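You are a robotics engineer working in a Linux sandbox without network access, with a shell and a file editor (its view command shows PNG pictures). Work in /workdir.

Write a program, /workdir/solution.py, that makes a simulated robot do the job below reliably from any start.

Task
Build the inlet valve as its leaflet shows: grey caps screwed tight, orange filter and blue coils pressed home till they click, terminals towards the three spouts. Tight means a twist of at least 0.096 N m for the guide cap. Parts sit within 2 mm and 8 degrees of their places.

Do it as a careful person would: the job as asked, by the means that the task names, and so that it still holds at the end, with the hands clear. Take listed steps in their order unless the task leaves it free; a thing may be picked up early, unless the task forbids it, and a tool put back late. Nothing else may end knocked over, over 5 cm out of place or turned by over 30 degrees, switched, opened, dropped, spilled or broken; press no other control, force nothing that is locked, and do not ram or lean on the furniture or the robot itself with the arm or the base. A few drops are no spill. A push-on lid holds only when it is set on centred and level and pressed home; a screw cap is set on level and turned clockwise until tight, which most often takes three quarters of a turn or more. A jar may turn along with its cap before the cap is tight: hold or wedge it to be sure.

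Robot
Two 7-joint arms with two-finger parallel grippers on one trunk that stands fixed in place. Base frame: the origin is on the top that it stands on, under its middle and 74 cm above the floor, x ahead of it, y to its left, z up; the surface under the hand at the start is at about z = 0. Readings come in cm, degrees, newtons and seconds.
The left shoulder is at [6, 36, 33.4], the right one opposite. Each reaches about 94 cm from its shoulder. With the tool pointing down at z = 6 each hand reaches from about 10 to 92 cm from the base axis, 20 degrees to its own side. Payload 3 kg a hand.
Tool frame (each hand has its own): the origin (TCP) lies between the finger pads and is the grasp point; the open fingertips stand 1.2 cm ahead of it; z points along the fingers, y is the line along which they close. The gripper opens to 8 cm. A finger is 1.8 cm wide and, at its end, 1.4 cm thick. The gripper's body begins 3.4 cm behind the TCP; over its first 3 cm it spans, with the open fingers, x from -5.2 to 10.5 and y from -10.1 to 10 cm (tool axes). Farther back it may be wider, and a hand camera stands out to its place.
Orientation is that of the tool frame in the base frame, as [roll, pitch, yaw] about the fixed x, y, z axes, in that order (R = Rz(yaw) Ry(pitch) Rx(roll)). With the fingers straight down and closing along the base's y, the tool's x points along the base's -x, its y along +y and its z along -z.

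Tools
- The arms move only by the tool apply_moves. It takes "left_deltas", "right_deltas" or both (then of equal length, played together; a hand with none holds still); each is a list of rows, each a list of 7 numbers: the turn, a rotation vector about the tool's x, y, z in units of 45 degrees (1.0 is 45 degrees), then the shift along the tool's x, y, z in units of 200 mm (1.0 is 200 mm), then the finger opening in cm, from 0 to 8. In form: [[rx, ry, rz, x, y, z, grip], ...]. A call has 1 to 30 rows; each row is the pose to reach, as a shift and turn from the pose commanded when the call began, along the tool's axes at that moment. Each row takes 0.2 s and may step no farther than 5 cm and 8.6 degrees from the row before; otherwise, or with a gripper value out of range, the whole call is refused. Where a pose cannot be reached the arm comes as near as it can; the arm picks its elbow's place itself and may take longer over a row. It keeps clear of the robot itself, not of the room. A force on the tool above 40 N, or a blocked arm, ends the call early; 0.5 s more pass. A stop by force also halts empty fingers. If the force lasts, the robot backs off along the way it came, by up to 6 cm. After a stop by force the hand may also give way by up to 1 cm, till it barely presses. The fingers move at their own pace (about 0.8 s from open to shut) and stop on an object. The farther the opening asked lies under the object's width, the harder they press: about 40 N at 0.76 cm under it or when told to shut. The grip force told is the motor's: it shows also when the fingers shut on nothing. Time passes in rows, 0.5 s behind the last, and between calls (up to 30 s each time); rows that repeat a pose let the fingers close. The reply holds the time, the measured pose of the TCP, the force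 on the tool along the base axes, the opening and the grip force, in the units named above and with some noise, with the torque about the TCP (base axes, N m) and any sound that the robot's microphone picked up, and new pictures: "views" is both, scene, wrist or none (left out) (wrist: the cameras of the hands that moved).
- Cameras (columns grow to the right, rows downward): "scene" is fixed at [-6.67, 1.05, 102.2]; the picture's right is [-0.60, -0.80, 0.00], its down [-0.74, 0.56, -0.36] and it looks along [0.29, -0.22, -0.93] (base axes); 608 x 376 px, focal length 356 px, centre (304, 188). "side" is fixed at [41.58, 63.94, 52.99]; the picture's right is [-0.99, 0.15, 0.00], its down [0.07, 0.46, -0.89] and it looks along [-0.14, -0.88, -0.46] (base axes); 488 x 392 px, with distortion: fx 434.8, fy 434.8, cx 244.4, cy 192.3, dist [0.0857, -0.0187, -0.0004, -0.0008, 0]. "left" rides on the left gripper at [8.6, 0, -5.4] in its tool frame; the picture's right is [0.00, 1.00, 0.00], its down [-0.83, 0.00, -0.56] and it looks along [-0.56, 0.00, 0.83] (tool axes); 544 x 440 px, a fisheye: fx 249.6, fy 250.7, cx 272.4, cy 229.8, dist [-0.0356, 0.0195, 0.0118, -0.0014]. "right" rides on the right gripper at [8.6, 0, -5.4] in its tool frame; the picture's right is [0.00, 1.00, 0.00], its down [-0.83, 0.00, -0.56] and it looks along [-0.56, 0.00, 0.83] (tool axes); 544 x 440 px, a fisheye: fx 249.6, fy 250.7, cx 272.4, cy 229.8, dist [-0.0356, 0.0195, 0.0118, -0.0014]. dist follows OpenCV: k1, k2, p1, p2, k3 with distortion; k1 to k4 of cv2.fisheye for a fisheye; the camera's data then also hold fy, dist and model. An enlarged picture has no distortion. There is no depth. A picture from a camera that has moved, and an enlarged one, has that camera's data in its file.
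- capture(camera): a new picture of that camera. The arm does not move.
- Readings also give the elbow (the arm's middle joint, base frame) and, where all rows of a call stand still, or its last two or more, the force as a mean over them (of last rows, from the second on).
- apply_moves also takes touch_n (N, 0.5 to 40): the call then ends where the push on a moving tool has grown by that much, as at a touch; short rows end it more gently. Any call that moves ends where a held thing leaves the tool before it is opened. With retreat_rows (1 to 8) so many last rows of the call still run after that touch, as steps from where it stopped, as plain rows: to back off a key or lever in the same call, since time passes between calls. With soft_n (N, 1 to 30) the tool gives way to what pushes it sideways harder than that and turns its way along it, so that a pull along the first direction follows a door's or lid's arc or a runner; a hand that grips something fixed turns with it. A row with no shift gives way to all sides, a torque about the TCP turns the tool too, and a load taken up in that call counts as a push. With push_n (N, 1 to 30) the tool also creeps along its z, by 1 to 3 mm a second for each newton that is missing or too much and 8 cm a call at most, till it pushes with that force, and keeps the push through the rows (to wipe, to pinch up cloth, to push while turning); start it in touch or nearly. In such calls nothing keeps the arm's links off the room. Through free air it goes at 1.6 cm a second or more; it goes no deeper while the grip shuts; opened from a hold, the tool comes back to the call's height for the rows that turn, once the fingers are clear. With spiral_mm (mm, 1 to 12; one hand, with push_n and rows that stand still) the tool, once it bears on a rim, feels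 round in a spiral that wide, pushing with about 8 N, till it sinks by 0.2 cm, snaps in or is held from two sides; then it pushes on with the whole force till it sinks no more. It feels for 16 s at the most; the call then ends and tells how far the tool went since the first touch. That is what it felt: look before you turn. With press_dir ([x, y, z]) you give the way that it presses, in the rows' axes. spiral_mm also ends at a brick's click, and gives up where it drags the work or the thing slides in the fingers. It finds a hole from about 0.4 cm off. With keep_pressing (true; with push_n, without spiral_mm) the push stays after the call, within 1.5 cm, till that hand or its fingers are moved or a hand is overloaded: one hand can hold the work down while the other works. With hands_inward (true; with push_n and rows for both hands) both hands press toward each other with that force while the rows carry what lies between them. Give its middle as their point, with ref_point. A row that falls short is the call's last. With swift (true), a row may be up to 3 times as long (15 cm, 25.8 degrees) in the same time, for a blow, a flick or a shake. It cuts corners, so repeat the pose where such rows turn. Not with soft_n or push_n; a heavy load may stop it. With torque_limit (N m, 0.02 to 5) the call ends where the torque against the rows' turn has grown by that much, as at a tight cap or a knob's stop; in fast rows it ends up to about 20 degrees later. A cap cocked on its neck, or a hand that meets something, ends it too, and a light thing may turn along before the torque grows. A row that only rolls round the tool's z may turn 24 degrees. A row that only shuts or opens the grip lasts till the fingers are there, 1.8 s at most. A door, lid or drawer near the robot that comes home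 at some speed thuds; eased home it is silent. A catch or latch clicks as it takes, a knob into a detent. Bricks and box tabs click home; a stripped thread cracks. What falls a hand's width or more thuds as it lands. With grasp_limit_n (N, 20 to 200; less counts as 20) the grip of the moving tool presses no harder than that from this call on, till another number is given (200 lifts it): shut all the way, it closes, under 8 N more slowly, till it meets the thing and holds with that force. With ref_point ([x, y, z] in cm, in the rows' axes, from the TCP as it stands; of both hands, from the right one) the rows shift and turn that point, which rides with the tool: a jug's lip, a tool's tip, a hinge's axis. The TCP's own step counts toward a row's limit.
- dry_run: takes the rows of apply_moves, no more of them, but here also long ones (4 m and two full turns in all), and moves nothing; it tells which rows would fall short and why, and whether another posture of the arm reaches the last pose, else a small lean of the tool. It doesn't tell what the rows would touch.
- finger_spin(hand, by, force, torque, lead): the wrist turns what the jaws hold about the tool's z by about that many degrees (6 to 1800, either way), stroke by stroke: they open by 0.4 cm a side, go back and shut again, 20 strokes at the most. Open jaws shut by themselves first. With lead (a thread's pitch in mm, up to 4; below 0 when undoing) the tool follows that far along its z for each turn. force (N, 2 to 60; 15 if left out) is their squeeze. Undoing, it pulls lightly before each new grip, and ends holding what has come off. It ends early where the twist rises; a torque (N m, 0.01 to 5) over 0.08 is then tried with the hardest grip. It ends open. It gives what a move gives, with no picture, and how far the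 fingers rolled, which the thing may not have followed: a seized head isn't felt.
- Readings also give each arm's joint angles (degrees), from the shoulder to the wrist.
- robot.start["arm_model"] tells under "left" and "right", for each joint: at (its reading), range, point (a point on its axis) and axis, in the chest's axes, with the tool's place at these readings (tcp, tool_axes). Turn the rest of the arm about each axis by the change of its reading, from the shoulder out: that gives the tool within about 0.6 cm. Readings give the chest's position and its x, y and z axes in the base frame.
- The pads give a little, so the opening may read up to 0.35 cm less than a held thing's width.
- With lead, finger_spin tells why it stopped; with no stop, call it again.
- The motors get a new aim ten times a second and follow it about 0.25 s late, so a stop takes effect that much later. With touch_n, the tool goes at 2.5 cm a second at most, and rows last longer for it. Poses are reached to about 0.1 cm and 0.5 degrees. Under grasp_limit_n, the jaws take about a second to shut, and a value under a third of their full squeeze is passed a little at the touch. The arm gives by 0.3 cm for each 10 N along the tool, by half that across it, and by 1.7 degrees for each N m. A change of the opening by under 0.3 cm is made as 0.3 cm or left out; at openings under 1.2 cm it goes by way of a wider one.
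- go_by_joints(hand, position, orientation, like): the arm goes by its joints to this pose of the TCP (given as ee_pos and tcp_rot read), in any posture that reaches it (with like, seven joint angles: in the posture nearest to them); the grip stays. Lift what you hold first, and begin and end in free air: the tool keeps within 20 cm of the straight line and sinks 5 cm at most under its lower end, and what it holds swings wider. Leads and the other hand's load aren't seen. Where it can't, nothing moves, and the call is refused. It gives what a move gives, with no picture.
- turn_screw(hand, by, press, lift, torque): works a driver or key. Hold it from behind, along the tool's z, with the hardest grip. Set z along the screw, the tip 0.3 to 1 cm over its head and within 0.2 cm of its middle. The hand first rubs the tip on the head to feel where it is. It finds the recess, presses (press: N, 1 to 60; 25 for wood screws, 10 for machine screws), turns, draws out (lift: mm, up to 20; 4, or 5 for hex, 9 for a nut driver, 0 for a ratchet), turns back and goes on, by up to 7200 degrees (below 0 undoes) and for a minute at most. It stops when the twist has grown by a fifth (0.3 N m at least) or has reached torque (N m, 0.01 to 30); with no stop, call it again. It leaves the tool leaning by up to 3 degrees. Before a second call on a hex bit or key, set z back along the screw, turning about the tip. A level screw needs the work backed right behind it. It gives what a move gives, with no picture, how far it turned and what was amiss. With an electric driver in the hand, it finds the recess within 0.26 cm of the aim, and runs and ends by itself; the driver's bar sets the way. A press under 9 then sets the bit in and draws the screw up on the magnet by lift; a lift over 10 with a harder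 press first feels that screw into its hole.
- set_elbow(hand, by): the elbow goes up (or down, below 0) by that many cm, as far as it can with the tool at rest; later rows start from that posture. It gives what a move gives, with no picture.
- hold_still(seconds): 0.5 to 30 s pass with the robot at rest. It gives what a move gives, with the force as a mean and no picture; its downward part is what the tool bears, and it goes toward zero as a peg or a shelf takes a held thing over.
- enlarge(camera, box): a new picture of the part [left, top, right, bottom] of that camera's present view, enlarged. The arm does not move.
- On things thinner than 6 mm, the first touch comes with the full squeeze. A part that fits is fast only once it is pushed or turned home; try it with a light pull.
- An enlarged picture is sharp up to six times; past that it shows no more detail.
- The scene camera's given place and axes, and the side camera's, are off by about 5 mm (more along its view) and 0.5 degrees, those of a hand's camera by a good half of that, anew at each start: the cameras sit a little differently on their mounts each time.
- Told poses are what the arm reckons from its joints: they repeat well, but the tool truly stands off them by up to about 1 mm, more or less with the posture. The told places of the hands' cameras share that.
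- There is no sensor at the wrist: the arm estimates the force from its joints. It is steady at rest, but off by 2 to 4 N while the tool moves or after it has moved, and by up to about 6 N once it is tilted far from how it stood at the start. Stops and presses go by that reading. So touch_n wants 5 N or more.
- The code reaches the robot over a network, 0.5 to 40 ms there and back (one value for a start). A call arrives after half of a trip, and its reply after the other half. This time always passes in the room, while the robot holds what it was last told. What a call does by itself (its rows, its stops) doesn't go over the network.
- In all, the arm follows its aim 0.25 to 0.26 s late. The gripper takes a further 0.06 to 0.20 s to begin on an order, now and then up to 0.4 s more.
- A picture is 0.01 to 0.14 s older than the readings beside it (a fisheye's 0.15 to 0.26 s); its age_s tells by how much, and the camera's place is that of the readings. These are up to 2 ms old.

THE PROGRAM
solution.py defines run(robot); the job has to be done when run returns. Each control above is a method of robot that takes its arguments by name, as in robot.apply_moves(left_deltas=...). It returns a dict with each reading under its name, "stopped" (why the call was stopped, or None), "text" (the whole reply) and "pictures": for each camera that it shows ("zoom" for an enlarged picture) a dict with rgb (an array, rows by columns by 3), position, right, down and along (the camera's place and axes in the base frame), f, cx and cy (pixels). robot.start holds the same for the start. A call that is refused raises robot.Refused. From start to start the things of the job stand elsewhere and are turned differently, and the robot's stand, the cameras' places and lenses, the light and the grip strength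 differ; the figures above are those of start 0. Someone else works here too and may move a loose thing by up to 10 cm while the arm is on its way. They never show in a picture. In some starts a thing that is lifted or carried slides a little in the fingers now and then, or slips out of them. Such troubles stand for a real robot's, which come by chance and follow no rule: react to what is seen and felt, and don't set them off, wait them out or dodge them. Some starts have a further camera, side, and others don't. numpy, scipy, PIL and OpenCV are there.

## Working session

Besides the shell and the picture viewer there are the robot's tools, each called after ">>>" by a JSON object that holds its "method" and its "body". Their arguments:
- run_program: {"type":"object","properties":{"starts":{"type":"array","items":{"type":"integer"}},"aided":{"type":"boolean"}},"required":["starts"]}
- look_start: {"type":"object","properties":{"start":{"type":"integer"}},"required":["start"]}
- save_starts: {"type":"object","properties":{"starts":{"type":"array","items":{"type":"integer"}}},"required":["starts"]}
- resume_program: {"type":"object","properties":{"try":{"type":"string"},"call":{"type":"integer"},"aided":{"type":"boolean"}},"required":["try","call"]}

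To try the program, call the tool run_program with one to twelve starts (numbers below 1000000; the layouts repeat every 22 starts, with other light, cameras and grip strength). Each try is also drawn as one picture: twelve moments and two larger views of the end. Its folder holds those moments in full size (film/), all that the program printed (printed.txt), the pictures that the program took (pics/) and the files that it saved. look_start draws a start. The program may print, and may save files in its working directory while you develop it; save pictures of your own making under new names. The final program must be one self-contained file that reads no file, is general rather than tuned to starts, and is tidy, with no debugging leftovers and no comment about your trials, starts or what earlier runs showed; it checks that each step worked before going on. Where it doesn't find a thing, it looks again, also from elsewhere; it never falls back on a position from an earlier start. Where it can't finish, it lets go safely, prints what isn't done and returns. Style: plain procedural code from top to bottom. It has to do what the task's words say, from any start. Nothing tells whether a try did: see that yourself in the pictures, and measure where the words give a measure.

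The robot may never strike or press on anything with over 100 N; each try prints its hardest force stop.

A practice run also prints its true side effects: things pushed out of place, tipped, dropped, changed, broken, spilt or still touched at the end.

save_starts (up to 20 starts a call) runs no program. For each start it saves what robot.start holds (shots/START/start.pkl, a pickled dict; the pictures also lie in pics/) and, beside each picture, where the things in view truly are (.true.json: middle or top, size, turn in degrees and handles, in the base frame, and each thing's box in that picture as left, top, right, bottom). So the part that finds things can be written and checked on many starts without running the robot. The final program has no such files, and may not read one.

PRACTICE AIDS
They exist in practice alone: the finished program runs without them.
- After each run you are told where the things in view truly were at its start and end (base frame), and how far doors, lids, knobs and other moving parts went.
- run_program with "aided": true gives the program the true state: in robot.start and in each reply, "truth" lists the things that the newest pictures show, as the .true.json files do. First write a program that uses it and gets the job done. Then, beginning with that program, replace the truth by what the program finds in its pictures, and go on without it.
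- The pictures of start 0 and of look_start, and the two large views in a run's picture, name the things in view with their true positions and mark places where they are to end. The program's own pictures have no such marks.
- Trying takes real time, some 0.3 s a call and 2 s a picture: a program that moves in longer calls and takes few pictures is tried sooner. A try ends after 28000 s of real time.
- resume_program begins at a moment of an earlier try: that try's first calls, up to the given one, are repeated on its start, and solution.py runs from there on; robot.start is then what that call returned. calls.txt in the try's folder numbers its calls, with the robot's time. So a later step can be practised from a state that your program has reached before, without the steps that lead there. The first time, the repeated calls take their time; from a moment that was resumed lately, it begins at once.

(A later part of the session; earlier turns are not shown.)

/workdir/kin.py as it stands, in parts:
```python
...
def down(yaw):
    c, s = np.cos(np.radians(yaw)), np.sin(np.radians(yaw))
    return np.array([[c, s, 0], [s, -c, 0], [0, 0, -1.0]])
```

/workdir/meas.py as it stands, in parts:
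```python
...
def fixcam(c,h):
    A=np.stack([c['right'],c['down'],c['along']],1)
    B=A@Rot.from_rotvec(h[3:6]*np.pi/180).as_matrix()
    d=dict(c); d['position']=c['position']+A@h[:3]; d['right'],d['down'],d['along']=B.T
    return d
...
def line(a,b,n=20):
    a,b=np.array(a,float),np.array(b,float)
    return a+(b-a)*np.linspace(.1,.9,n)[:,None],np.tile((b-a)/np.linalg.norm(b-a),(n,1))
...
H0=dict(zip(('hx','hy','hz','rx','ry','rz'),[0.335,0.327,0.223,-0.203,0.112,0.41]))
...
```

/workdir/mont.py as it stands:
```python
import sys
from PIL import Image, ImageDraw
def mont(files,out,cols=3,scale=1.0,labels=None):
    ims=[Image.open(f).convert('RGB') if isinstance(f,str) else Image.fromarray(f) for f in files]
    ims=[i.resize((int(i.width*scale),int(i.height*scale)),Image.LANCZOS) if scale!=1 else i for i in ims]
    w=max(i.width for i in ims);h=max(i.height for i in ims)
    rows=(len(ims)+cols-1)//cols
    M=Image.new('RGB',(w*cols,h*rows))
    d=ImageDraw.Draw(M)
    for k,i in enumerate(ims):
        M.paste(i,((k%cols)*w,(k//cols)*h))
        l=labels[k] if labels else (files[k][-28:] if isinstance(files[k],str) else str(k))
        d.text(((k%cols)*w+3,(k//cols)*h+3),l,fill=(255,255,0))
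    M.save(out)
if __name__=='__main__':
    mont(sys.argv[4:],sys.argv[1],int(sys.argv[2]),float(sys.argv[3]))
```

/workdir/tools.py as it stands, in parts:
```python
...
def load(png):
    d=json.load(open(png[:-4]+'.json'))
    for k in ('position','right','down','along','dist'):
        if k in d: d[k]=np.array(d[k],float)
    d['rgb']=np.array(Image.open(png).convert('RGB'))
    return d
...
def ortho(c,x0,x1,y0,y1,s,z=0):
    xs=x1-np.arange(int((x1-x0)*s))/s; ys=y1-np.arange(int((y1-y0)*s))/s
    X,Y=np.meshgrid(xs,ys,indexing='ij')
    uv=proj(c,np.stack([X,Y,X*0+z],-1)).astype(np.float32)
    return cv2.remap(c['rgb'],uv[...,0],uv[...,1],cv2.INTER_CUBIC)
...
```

View /workdir/v/a.png

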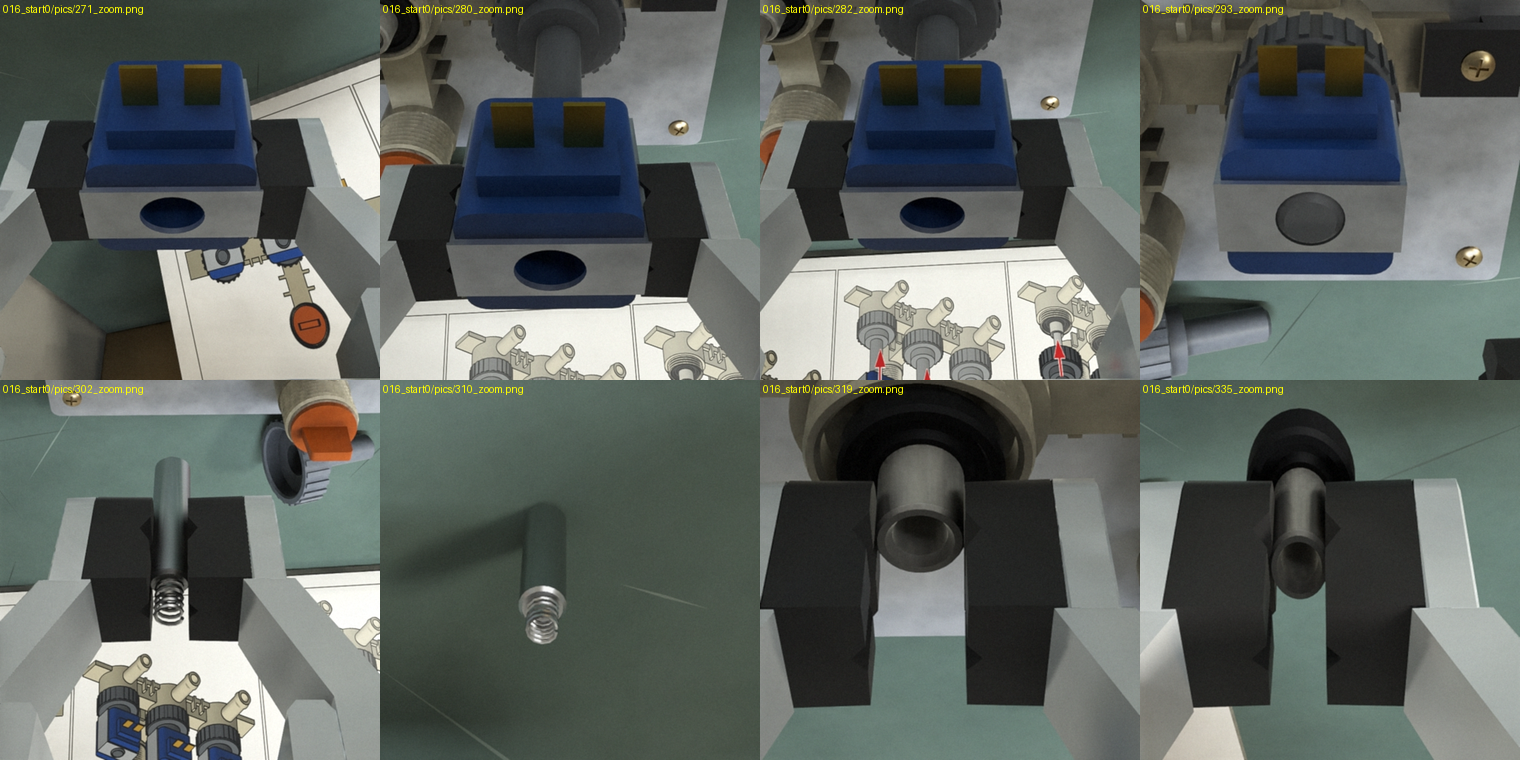

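```bash
cd /workdir
ls runs/00[3-8]*/pics/*.png | grep -v '000_' | tr '\n' ' '; python3 mont.py v/a.png 7 0.4 $(ls runs/00[3-8]*/pics/*.png | grep -v '000_' | head -49)
```

```text
runs/003_start0/pics/001_zoom.png runs/003_start0/pics/002_zoom.png runs/003_start0/pics/003_zoom.png runs/003_start0/pics/004_zoom.png runs/003_start0/pics/005_zoom.png runs/003_start0/pics/006_zoom.png runs/003_start0/pics/007_zoom.png runs/003_start0/pics/008_zoom.png runs/003_start0/pics/009_zoom.png runs/003_start0/pics/010_zoom.png runs/003_start0/pics/011_zoom.png runs/004_start0/pics/002_zoom.png runs/004_start0/pics/004_zoom.png runs/004_start0/pics/005_zoom.png runs/004_start0/pics/006_zoom.png runs/004_start0/pics/009_zoom.png runs/004_start0/pics/010_zoom.png runs/004_start0/pics/013_left.png runs/005_start0/pics/002_zoom.png runs/005_start0/pics/004_zoom.png runs/005_start0/pics/005_zoom.png runs/005_start0/pics/006_zoom.png runs/005_start0/pics/009_zoom.png runs/005_start0/pics/010_zoom.png runs/005_start0/pics/013_left.png runs/005_start0/pics/014_zoom.png runs/005_start0/pics/015_zoom.png runs/005_start0/pics/021_left.png runs/005_start0/pics/022_zoom.png runs/005_start0/pics/023_zoom.png runs/005_start0/pics/025_zoom.png runs/005_start0/pics/026_zoom.png runs/005_start0/pics/027_zoom.png runs/005_start0/pics/028_left.png runs/006_start0/pics/005_zoom.png runs/006_start0/pics/009_zoom.png runs/006_start0/pics/014_zoom.png runs/006_start0/pics/019_zoom.png runs/006_start0/pics/024_zoom.png runs/006_start0/pics/028_zoom.png runs/006_start0/pics/033_zoom.png runs/006_start0/pics/037_zoom.png runs/006_start0/pics/042_zoom.png runs/006_start0/pics/047_zoom.png runs/006_start0/pics/052_zoom.png runs/007_start0/pics/005_zoom.png runs/007_start0/pics/007_zoom.png runs/007_start0/pics/008_zoom.png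 runs/007_start0/pics/009_zoom.png runs/007_start0/pics/010_zoom.png runs/007_start0/pics/015_zoom.png runs/007_start0/pics/017_zoom.png runs/007_start0/pics/018_zoom.png runs/007_start0/pics/019_zoom.png runs/007_start0/pics/020_zoom.png runs/007_start0/pics/025_zoom.png runs/007_start0/pics/027_zoom.png runs/007_start0/pics/028_zoom.png runs/007_start0/pics/029_zoom.png runs/007_start0/pics/030_zoom.png runs/007_start0/pics/036_zoom.png runs/007_start0/pics/037_left.png runs/007_start0/pics/041_zoom.png runs/008_start0/pics/003_zoom.png runs/008_start0/pics/004_zoom.png runs/008_start0/pics/005_zoom.png runs/008_start0/pics/006_zoom.png runs/008_start0/pics/045_zoom.png runs/008_start0/pics/046_zoom.png runs/008_start0/pics/047_zoom.png runs/008_start0/pics/048_zoom.png runs/008_start0/pics/050_zoom.png runs/008_start0/pics/051_zoom.png runs/008_start0/pics/052_zoom.png runs/008_start0/pics/053_zoom.png runs/008_start0/pics/058_zoom.png runs/008_start0/pics/059_zoom.png runs/008_start0/pics/060_zoom.png runs/008_start0/pics/061_zoom.png runs/008_start0/pics/063_zoom.png runs/008_start0/pics/064_zoom.png runs/008_start0/pics/065_zoom.png runs/008_start0/pics/066_zoom.png runs/008_start0/pics/071_zoom.png runs/008_start0/pics/072_zoom.png runs/008_start0/pics/073_zoom.png runs/008_start0/pics/074_zoom.png runs/008_start0/pics/076_zoom.png runs/008_start0/pics/077_zoom.png runs/008_start0/pics/078_zoom.png runs/008_start0/pics/079_zoom.png runs/008_start0/pics/084_zoom.png runs/008_start0/pics/085_zoom.png runs/008_start0/pics/086_zoom.png runs/008_start0/pics/087_zoom.png runs/008_start0/pics/089_zoom.png runs/008_start0/pics/090_zoom.png runs/008_start0/pics/091_zoom.png runs/008_start0/pics/092_zoom.png runs/008_start0/pics/097_zoom.png runs/008_start0/pics/098_zoom.png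 runs/008_start0/pics/099_zoom.png runs/008_start0/pics/100_zoom.png runs/008_start0/pics/102_zoom.png runs/008_start0/pics/103_zoom.png runs/008_start0/pics/104_zoom.png runs/008_start0/pics/105_zoom.png 
```

View /workdir/v/a.png

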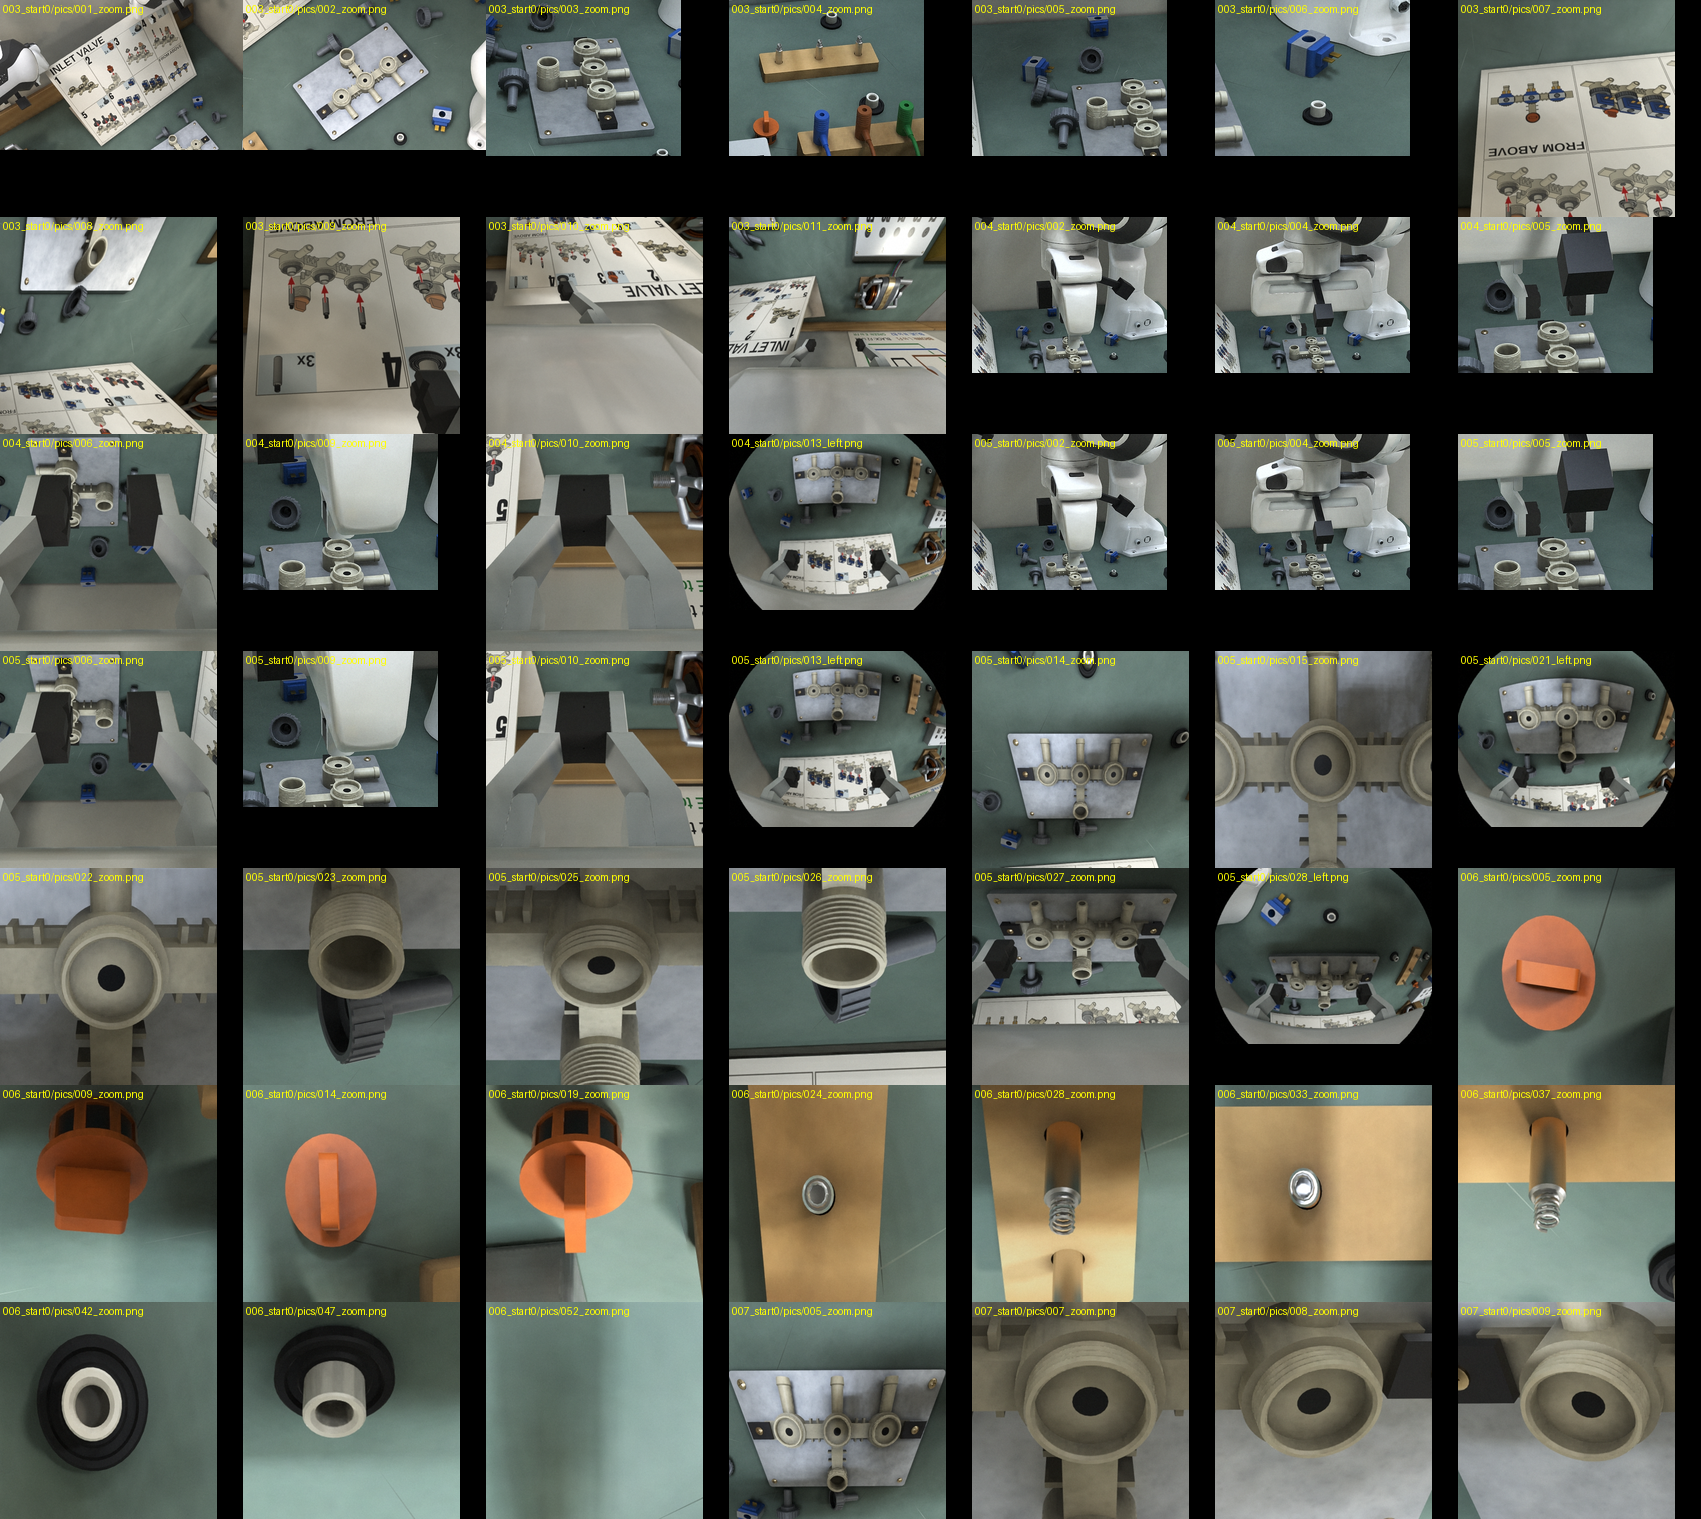

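```bash
cd /workdir; cat > m5.py <<'EOF'
from meas import *
h=np.array(list(H0.values()))
def get(f):
    c=fixcam(load(f),h); c['position']=c['position']-[0,0,.2]; return c
def grid(c,x0,x1,y0,y1,s,z):
    im=ortho(c,x0,x1,y0,y1,s,z).copy()
    for x in range(int(x0),int(x1)+1):
        r=int((x1-x)*s); cv2.line(im,(0,r),(14 if x%5 else im.shape[1],r),(255,0,0),1); cv2.putText(im,str(x),(16,r),0,.35,(255,255,0))
    for y in range(int(y0),int(y1)+1):
        r=int((y1-y)*s); cv2.line(im,(r,0),(r,14 if y%5 else im.shape[0]),(255,0,0),1); cv2.putText(im,str(y),(r,24),0,.35,(255,255,0))
    return im
ims=[grid(get(f),17,36,-31,-6,32,z) for f,z in (('runs/005_start0/pics/014_zoom.png',.8),('runs/007_start0/pics/005_zoom.png',.8),('runs/007_start0/pics/005_zoom.png',2.2))]
ims.append(grid(get('runs/005_start0/pics/013_left.png'),15,34,-8,17,32,1.2))
mont(ims,'v/a.png',2)
EOF
python3 m5.py
```

```text
(no output)
```

View /workdir/v/a.png

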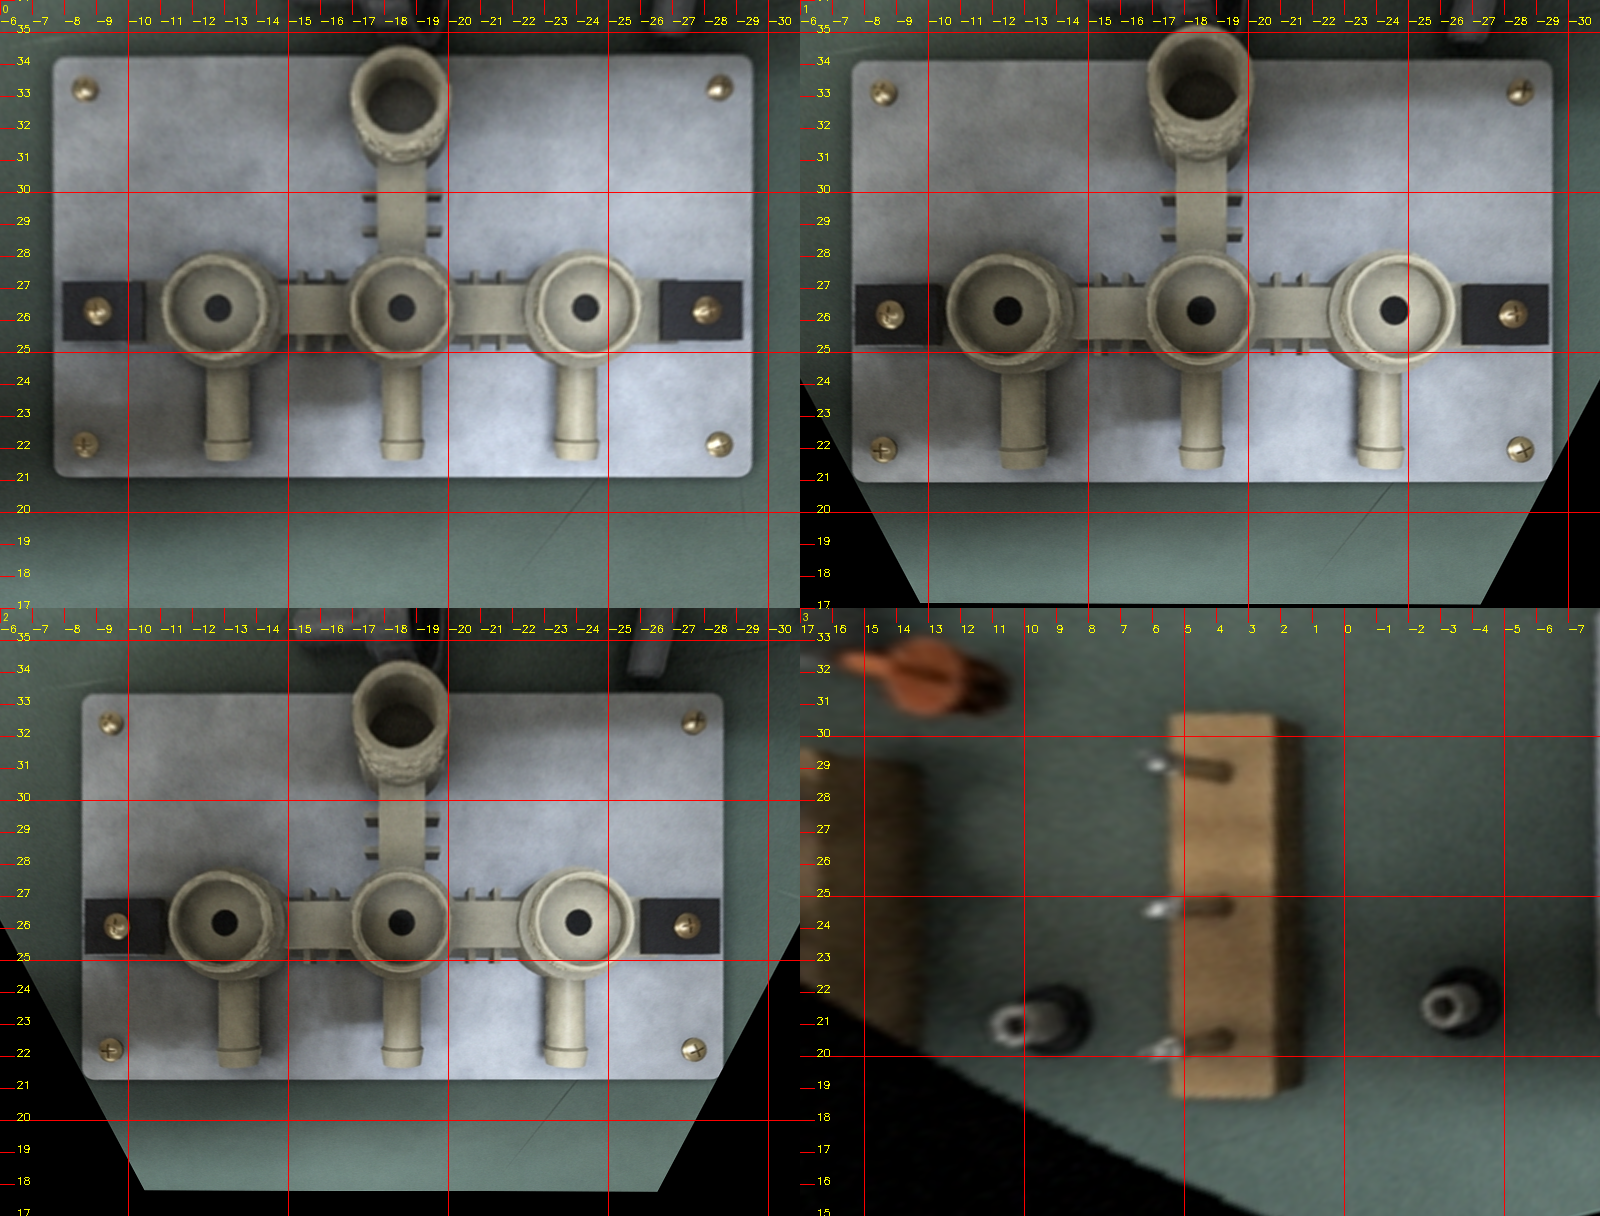

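```bash
cd /workdir
cat > c1.py <<'EOF'
from tools import *
ims=[]
for s in range(40):
    st=pickle.load(open(f'shots/{s}/start.pkl','rb'))
    out=[]
    for cam in ('left','right'):
        im=cv2.GaussianBlur(st['pictures'][cam]['rgb'].astype(np.float32),(0,0),1.2)+2
        L=np.log(im); ch=np.stack([L[...,0]-L[...,1],L[...,2]-L[...,1]],-1)
        hand=np.median(ch[415:435,220:320].reshape(-1,2),0)
        top=ch[10:130,150:400].reshape(-1,2); g=top[(top[:,0]<hand[0]-.12)]
        t=np.median(g,0)
        out.append(f"hand {hand.round(2)} table-hand {(t-hand).round(2)} sd {(1.48*np.median(abs(g-t),0)).round(3)} v {np.median(im[10:130,150:400,1]):.0f}")
    print(s,np.round(st['left_ee_pos']),np.round(st['right_ee_pos']),*out)
    ims.append(st['pictures']['right']['rgb'])
mont(ims,'v/a.png',8,.4)
EOF
python3 c1.py
```

```text
0 [59. 10. 26.] [ 55. -35.  29.] hand [ 0.01 -0.06] table-hand [-0.16 -0.01] sd [0.012 0.011] v 98 hand [ 0.02 -0.06] table-hand [-0.17 -0.02] sd [0.008 0.018] v 84
1 [ 55. -10.  35.] [ 36. -42.  28.] hand [ 0.06 -0.11] table-hand [-0.17 -0.01] sd [0.014 0.015] v 98 hand [ 0.08 -0.12] table-hand [-0.15 -0.05] sd [0.008 0.008] v 109
2 [51. -8. 35.] [ 34. -41.  34.] hand [ 0.07 -0.08] table-hand [-0.14 -0.04] sd [0.007 0.006] v 120 hand [ 0.07 -0.07] table-hand [-0.15 -0.05] sd [0.01  0.016] v 82
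3 [ 58. -11.  33.] [ 44. -54.  37.] hand [ 0.05 -0.06] table-hand [-0.16 -0.03] sd [0.009 0.009] v 110 hand [ 0.05 -0.07] table-hand [-0.16 -0.03] sd [0.008 0.011] v 102
4 [ 55. -10.  32.] [ 32. -36.  36.] hand [ 0.05 -0.07] table-hand [-0.14 -0.04] sd [0.014 0.011] v 106 hand [ 0.04 -0.05] table-hand [-0.14 -0.05] sd [0.013 0.024] v 94
5 [59. -4. 36.] [ 69. -36.  24.] hand [ 0.02 -0.06] table-hand [-0.15 -0.01] sd [0.01  0.008] v 112 hand [ 0.08 -0.09] table-hand [nan nan] sd [nan nan] v 151
6 [55. -8. 30.] [ 44. -51.  33.] hand [ 0.03 -0.06] table-hand [-0.16 -0.03] sd [0.011 0.012] v 135 hand [ 0.02 -0.09] table-hand [-0.16 -0.03] sd [0.008 0.011] v 125
7 [ 55. -11.  26.] [ 34. -47.  35.] hand [ 0.03 -0.09] table-hand [-0.15 -0.01] sd [0.006 0.007] v 113 hand [ 0.01 -0.06] table-hand [-0.17 -0.02] sd [0.011 0.009] v 108
8 [54. -8. 34.] [ 43. -48.  34.] hand [-0.02 -0.1 ] table-hand [-0.15  0.01] sd [0.01  0.008] v 85 hand [ 0.01 -0.11] table-hand [-0.16  0.  ] sd [0.009 0.013] v 106
9 [55. -8. 31.] [ 39. -43.  37.] hand [ 0.02 -0.04] table-hand [-0.14  0.01] sd [0.017 0.02 ] v 134 hand [ 0.06 -0.04] table-hand [-0.16 -0.01] sd [0.01  0.021] v 97
10 [ 55. -11.  28.] [  7. -67.  28.] hand [ 0.01 -0.1 ] table-hand [-0.16 -0.01] sd [0.007 0.006] v 108 hand [ 0.1  -0.02] table-hand [-0.19 -0.03] sd [0.012 0.009] v 72
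11 [56. -6. 27.] [ 69. -36.  27.] hand [ 0.02 -0.1 ] table-hand [-0.16 -0.03] sd [0.013 0.011] v 95 hand [ 0.01 -0.11] table-hand [-0.14 -0.03] sd [0.008 0.013] v 130
12 [58. -0. 26.] [ 40. -42.  26.] hand [ 0.03 -0.06] table-hand [-0.17 -0.01] sd [0.011 0.011] v 105 hand [-0.03 -0.05] table-hand [-0.17 -0.01] sd [0.009 0.016] v 92
13 [56. -4. 35.] [ 31. -46.  35.] hand [ 0.   -0.06] table-hand [-0.18 -0.  ] sd [0.012 0.013] v 89 hand [-0.   -0.07] table-hand [-0.16 -0.01] sd [0.012 0.014] v 90
14 [63. -4. 27.] [ 31. -48.  31.] hand [ 0.02 -0.07] table-hand [-0.21  0.03] sd [0.012 0.009] v 89 hand [ 0.08 -0.18] table-hand [-0.25  0.11] sd [0.055 0.048] v 105
15 [56. -1. 33.] [ 46. -49.  32.] hand [ 0.05 -0.13] table-hand [-0.18 -0.01] sd [0.014 0.01 ] v 89 hand [ 0.06 -0.15] table-hand [-0.17 -0.  ] sd [0.009 0.011] v 82
16 [67. -1. 27.] [ 38. -42.  30.] hand [ 0.03 -0.05] table-hand [-0.16 -0.03] sd [0.008 0.013] v 110 hand [ 0.11 -0.11] table-hand [-0.16 -0.02] sd [0.008 0.008] v 106
17 [61.  2. 30.] [ 41. -38.  31.] hand [ 0.05 -0.11] table-hand [-0.17  0.  ] sd [0.01  0.013] v 122 hand [ 0.03 -0.08] table-hand [-0.16 -0.01] sd [0.009 0.018] v 88
18 [63. -3. 28.] [ 39. -49.  27.] hand [-0.02  0.  ] table-hand [-0.17 -0.01] sd [0.016 0.013] v 96 hand [-0.03 -0.  ] table-hand [-0.16  0.01] sd [0.01  0.012] v 87
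19 [48. -1. 35.] [ 36. -44.  37.] hand [ 0.   -0.06] table-hand [-0.17 -0.01] sd [0.011 0.013] v 110 hand [-0.03 -0.05] table-hand [-0.17  0.02] sd [0.012 0.016] v 92
20 [66.  2. 28.] [ 42. -46.  30.] hand [ 0.02 -0.07] table-hand [-0.17 -0.03] sd [0.012 0.013] v 102 hand [ 0.   -0.09] table-hand [-0.17 -0.02] sd [0.009 0.019] v 95
21 [56. -4. 30.] [ 36. -32.  33.] hand [ 0.09 -0.13] table-hand [-0.15 -0.01] sd [0.015 0.017] v 110 hand [ 0.07 -0.1 ] table-hand [-0.16 -0.03] sd [0.009 0.021] v 97
22 [57. 11. 33.] [ 56. -41.  27.] hand [ 0.02 -0.07] table-hand [-0.16 -0.02] sd [0.01  0.007] v 119 hand [ 0.05 -0.09] table-hand [-0.17 -0.01] sd [0.011 0.018] v 66
23 [60. -1. 36.] [  7. -67.  31.] hand [ 0.08 -0.09] table-hand [-0.15 -0.05] sd [0.016 0.014] v 132 hand [ 0.07 -0.06] table-hand [-0.14 -0.11] sd [0.008 0.007] v 78
24 [60. -8. 32.] [ 42. -47.  26.] hand [ 0.1  -0.14] table-hand [-0.13 -0.04] sd [0.009 0.016] v 110 hand [ 0.1  -0.15] table-hand [-0.15 -0.02] sd [0.009 0.022] v 88
25 [48. -9. 37.] [ 45. -50.  32.] hand [ 0.02 -0.08] table-hand [-0.15 -0.  ] sd [0.011 0.01 ] v 108 hand [-0.02 -0.09] table-hand [-0.16 -0.  ] sd [0.007 0.014] v 92
26 [61. -4. 27.] [ 32. -48.  37.] hand [ 0.02 -0.05] table-hand [-0.15 -0.03] sd [0.008 0.01 ] v 97 hand [ 0.07 -0.08] table-hand [-0.16 -0.04] sd [0.007 0.01 ] v 102
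27 [53. -1. 31.] [ 69. -36.  31.] hand [ 0.03 -0.13] table-hand [-0.17 -0.01] sd [0.01 0.02] v 126 hand [ 0.07 -0.15] table-hand [-0.14 -0.07] sd [0.009 0.007] v 156
28 [51. -8. 36.] [ 41. -43.  36.] hand [ 0.05 -0.15] table-hand [-0.16 -0.03] sd [0.014 0.015] v 81 hand [ 0.04 -0.14] table-hand [-0.16 -0.03] sd [0.006 0.014] v 95
29 [56. -7. 30.] [ 43. -50.  27.] hand [ 0.05 -0.08] table-hand [-0.16  0.  ] sd [0.011 0.009] v 121 hand [ 0.02 -0.11] table-hand [-0.15  0.01] sd [0.008 0.013] v 181
30 [52. -4. 32.] [ 46. -52.  33.] hand [ 0.08 -0.17] table-hand [-0.16 -0.01] sd [0.018 0.019] v 112 hand [ 0.09 -0.19] table-hand [-0.17 -0.02] sd [0.009 0.014] v 81
31 [55. -9. 31.] [ 35. -49.  35.] hand [ 0.07 -0.11] table-hand [-0.17  0.01] sd [0.011 0.015] v 93 hand [ 0.09 -0.15] table-hand [-0.21  0.04] sd [0.029 0.028] v 76
32 [ 58. -11.  29.] [  7. -67.  33.] hand [ 0.08 -0.1 ] table-hand [-0.17 -0.01] sd [0.015 0.014] v 102 hand [ 0.11 -0.1 ] table-hand [-0.16 -0.05] sd [0.007 0.012] v 81
33 [52. -3. 28.] [ 69. -36.  28.] hand [ 0.03 -0.08] table-hand [-0.16  0.01] sd [0.007 0.008] v 99 hand [ 0.03 -0.08] table-hand [-0.16 -0.01] sd [0.01  0.008] v 156
34 [56. -5. 33.] [ 31. -47.  34.] hand [ 0.04 -0.07] table-hand [-0.16 -0.04] sd [0.011 0.01 ] v 104 hand [ 0.   -0.04] table-hand [-0.16 -0.03] sd [0.01  0.015] v 83
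35 [60. -2. 31.] [ 42. -47.  32.] hand [ 0.03 -0.05] table-hand [-0.14 -0.04] sd [0.022 0.037] v 125 hand [ 0.02 -0.05] table-hand [-0.17  0.01] sd [0.014 0.012] v 95
36 [60. -9. 26.] [ 33. -35.  34.] hand [ 0.03 -0.12] table-hand [-0.14 -0.05] sd [0.009 0.014] v 108 hand [ 0.02 -0.08] table-hand [-0.15 -0.06] sd [0.009 0.015] v 85
37 [63. -5. 28.] [ 38. -55.  30.] hand [ 0.08 -0.09] table-hand [-0.16 -0.02] sd [0.011 0.01 ] v 92 hand [ 0.12 -0.11] table-hand [-0.16 -0.03] sd [0.011 0.015] v 102
38 [48. -9. 37.] [ 46. -49.  31.] hand [ 0.06 -0.07] table-hand [-0.16 -0.01] sd [0.012 0.01 ] v 113 hand [ 0.07 -0.1 ] table-hand [-0.17 -0.02] sd [0.008 0.014] v 113
39 [48. -3. 27.] [ 38. -42.  27.] hand [-0.04 -0.07] table-hand [-0.16 -0.  ] sd [0.015 0.012] v 108 hand [ 0.03 -0.12] table-hand [-0.18  0.  ] sd [0.012 0.023] v 80
numpy/_core/fromnumeric.py:3860: RuntimeWarning: Mean of empty slice.
  return _methods._mean(a, axis=axis, dtype=dtype,
numpy/_core/_methods.py:136: RuntimeWarning: invalid value encountered in divide
  ret = um.true_divide(
```

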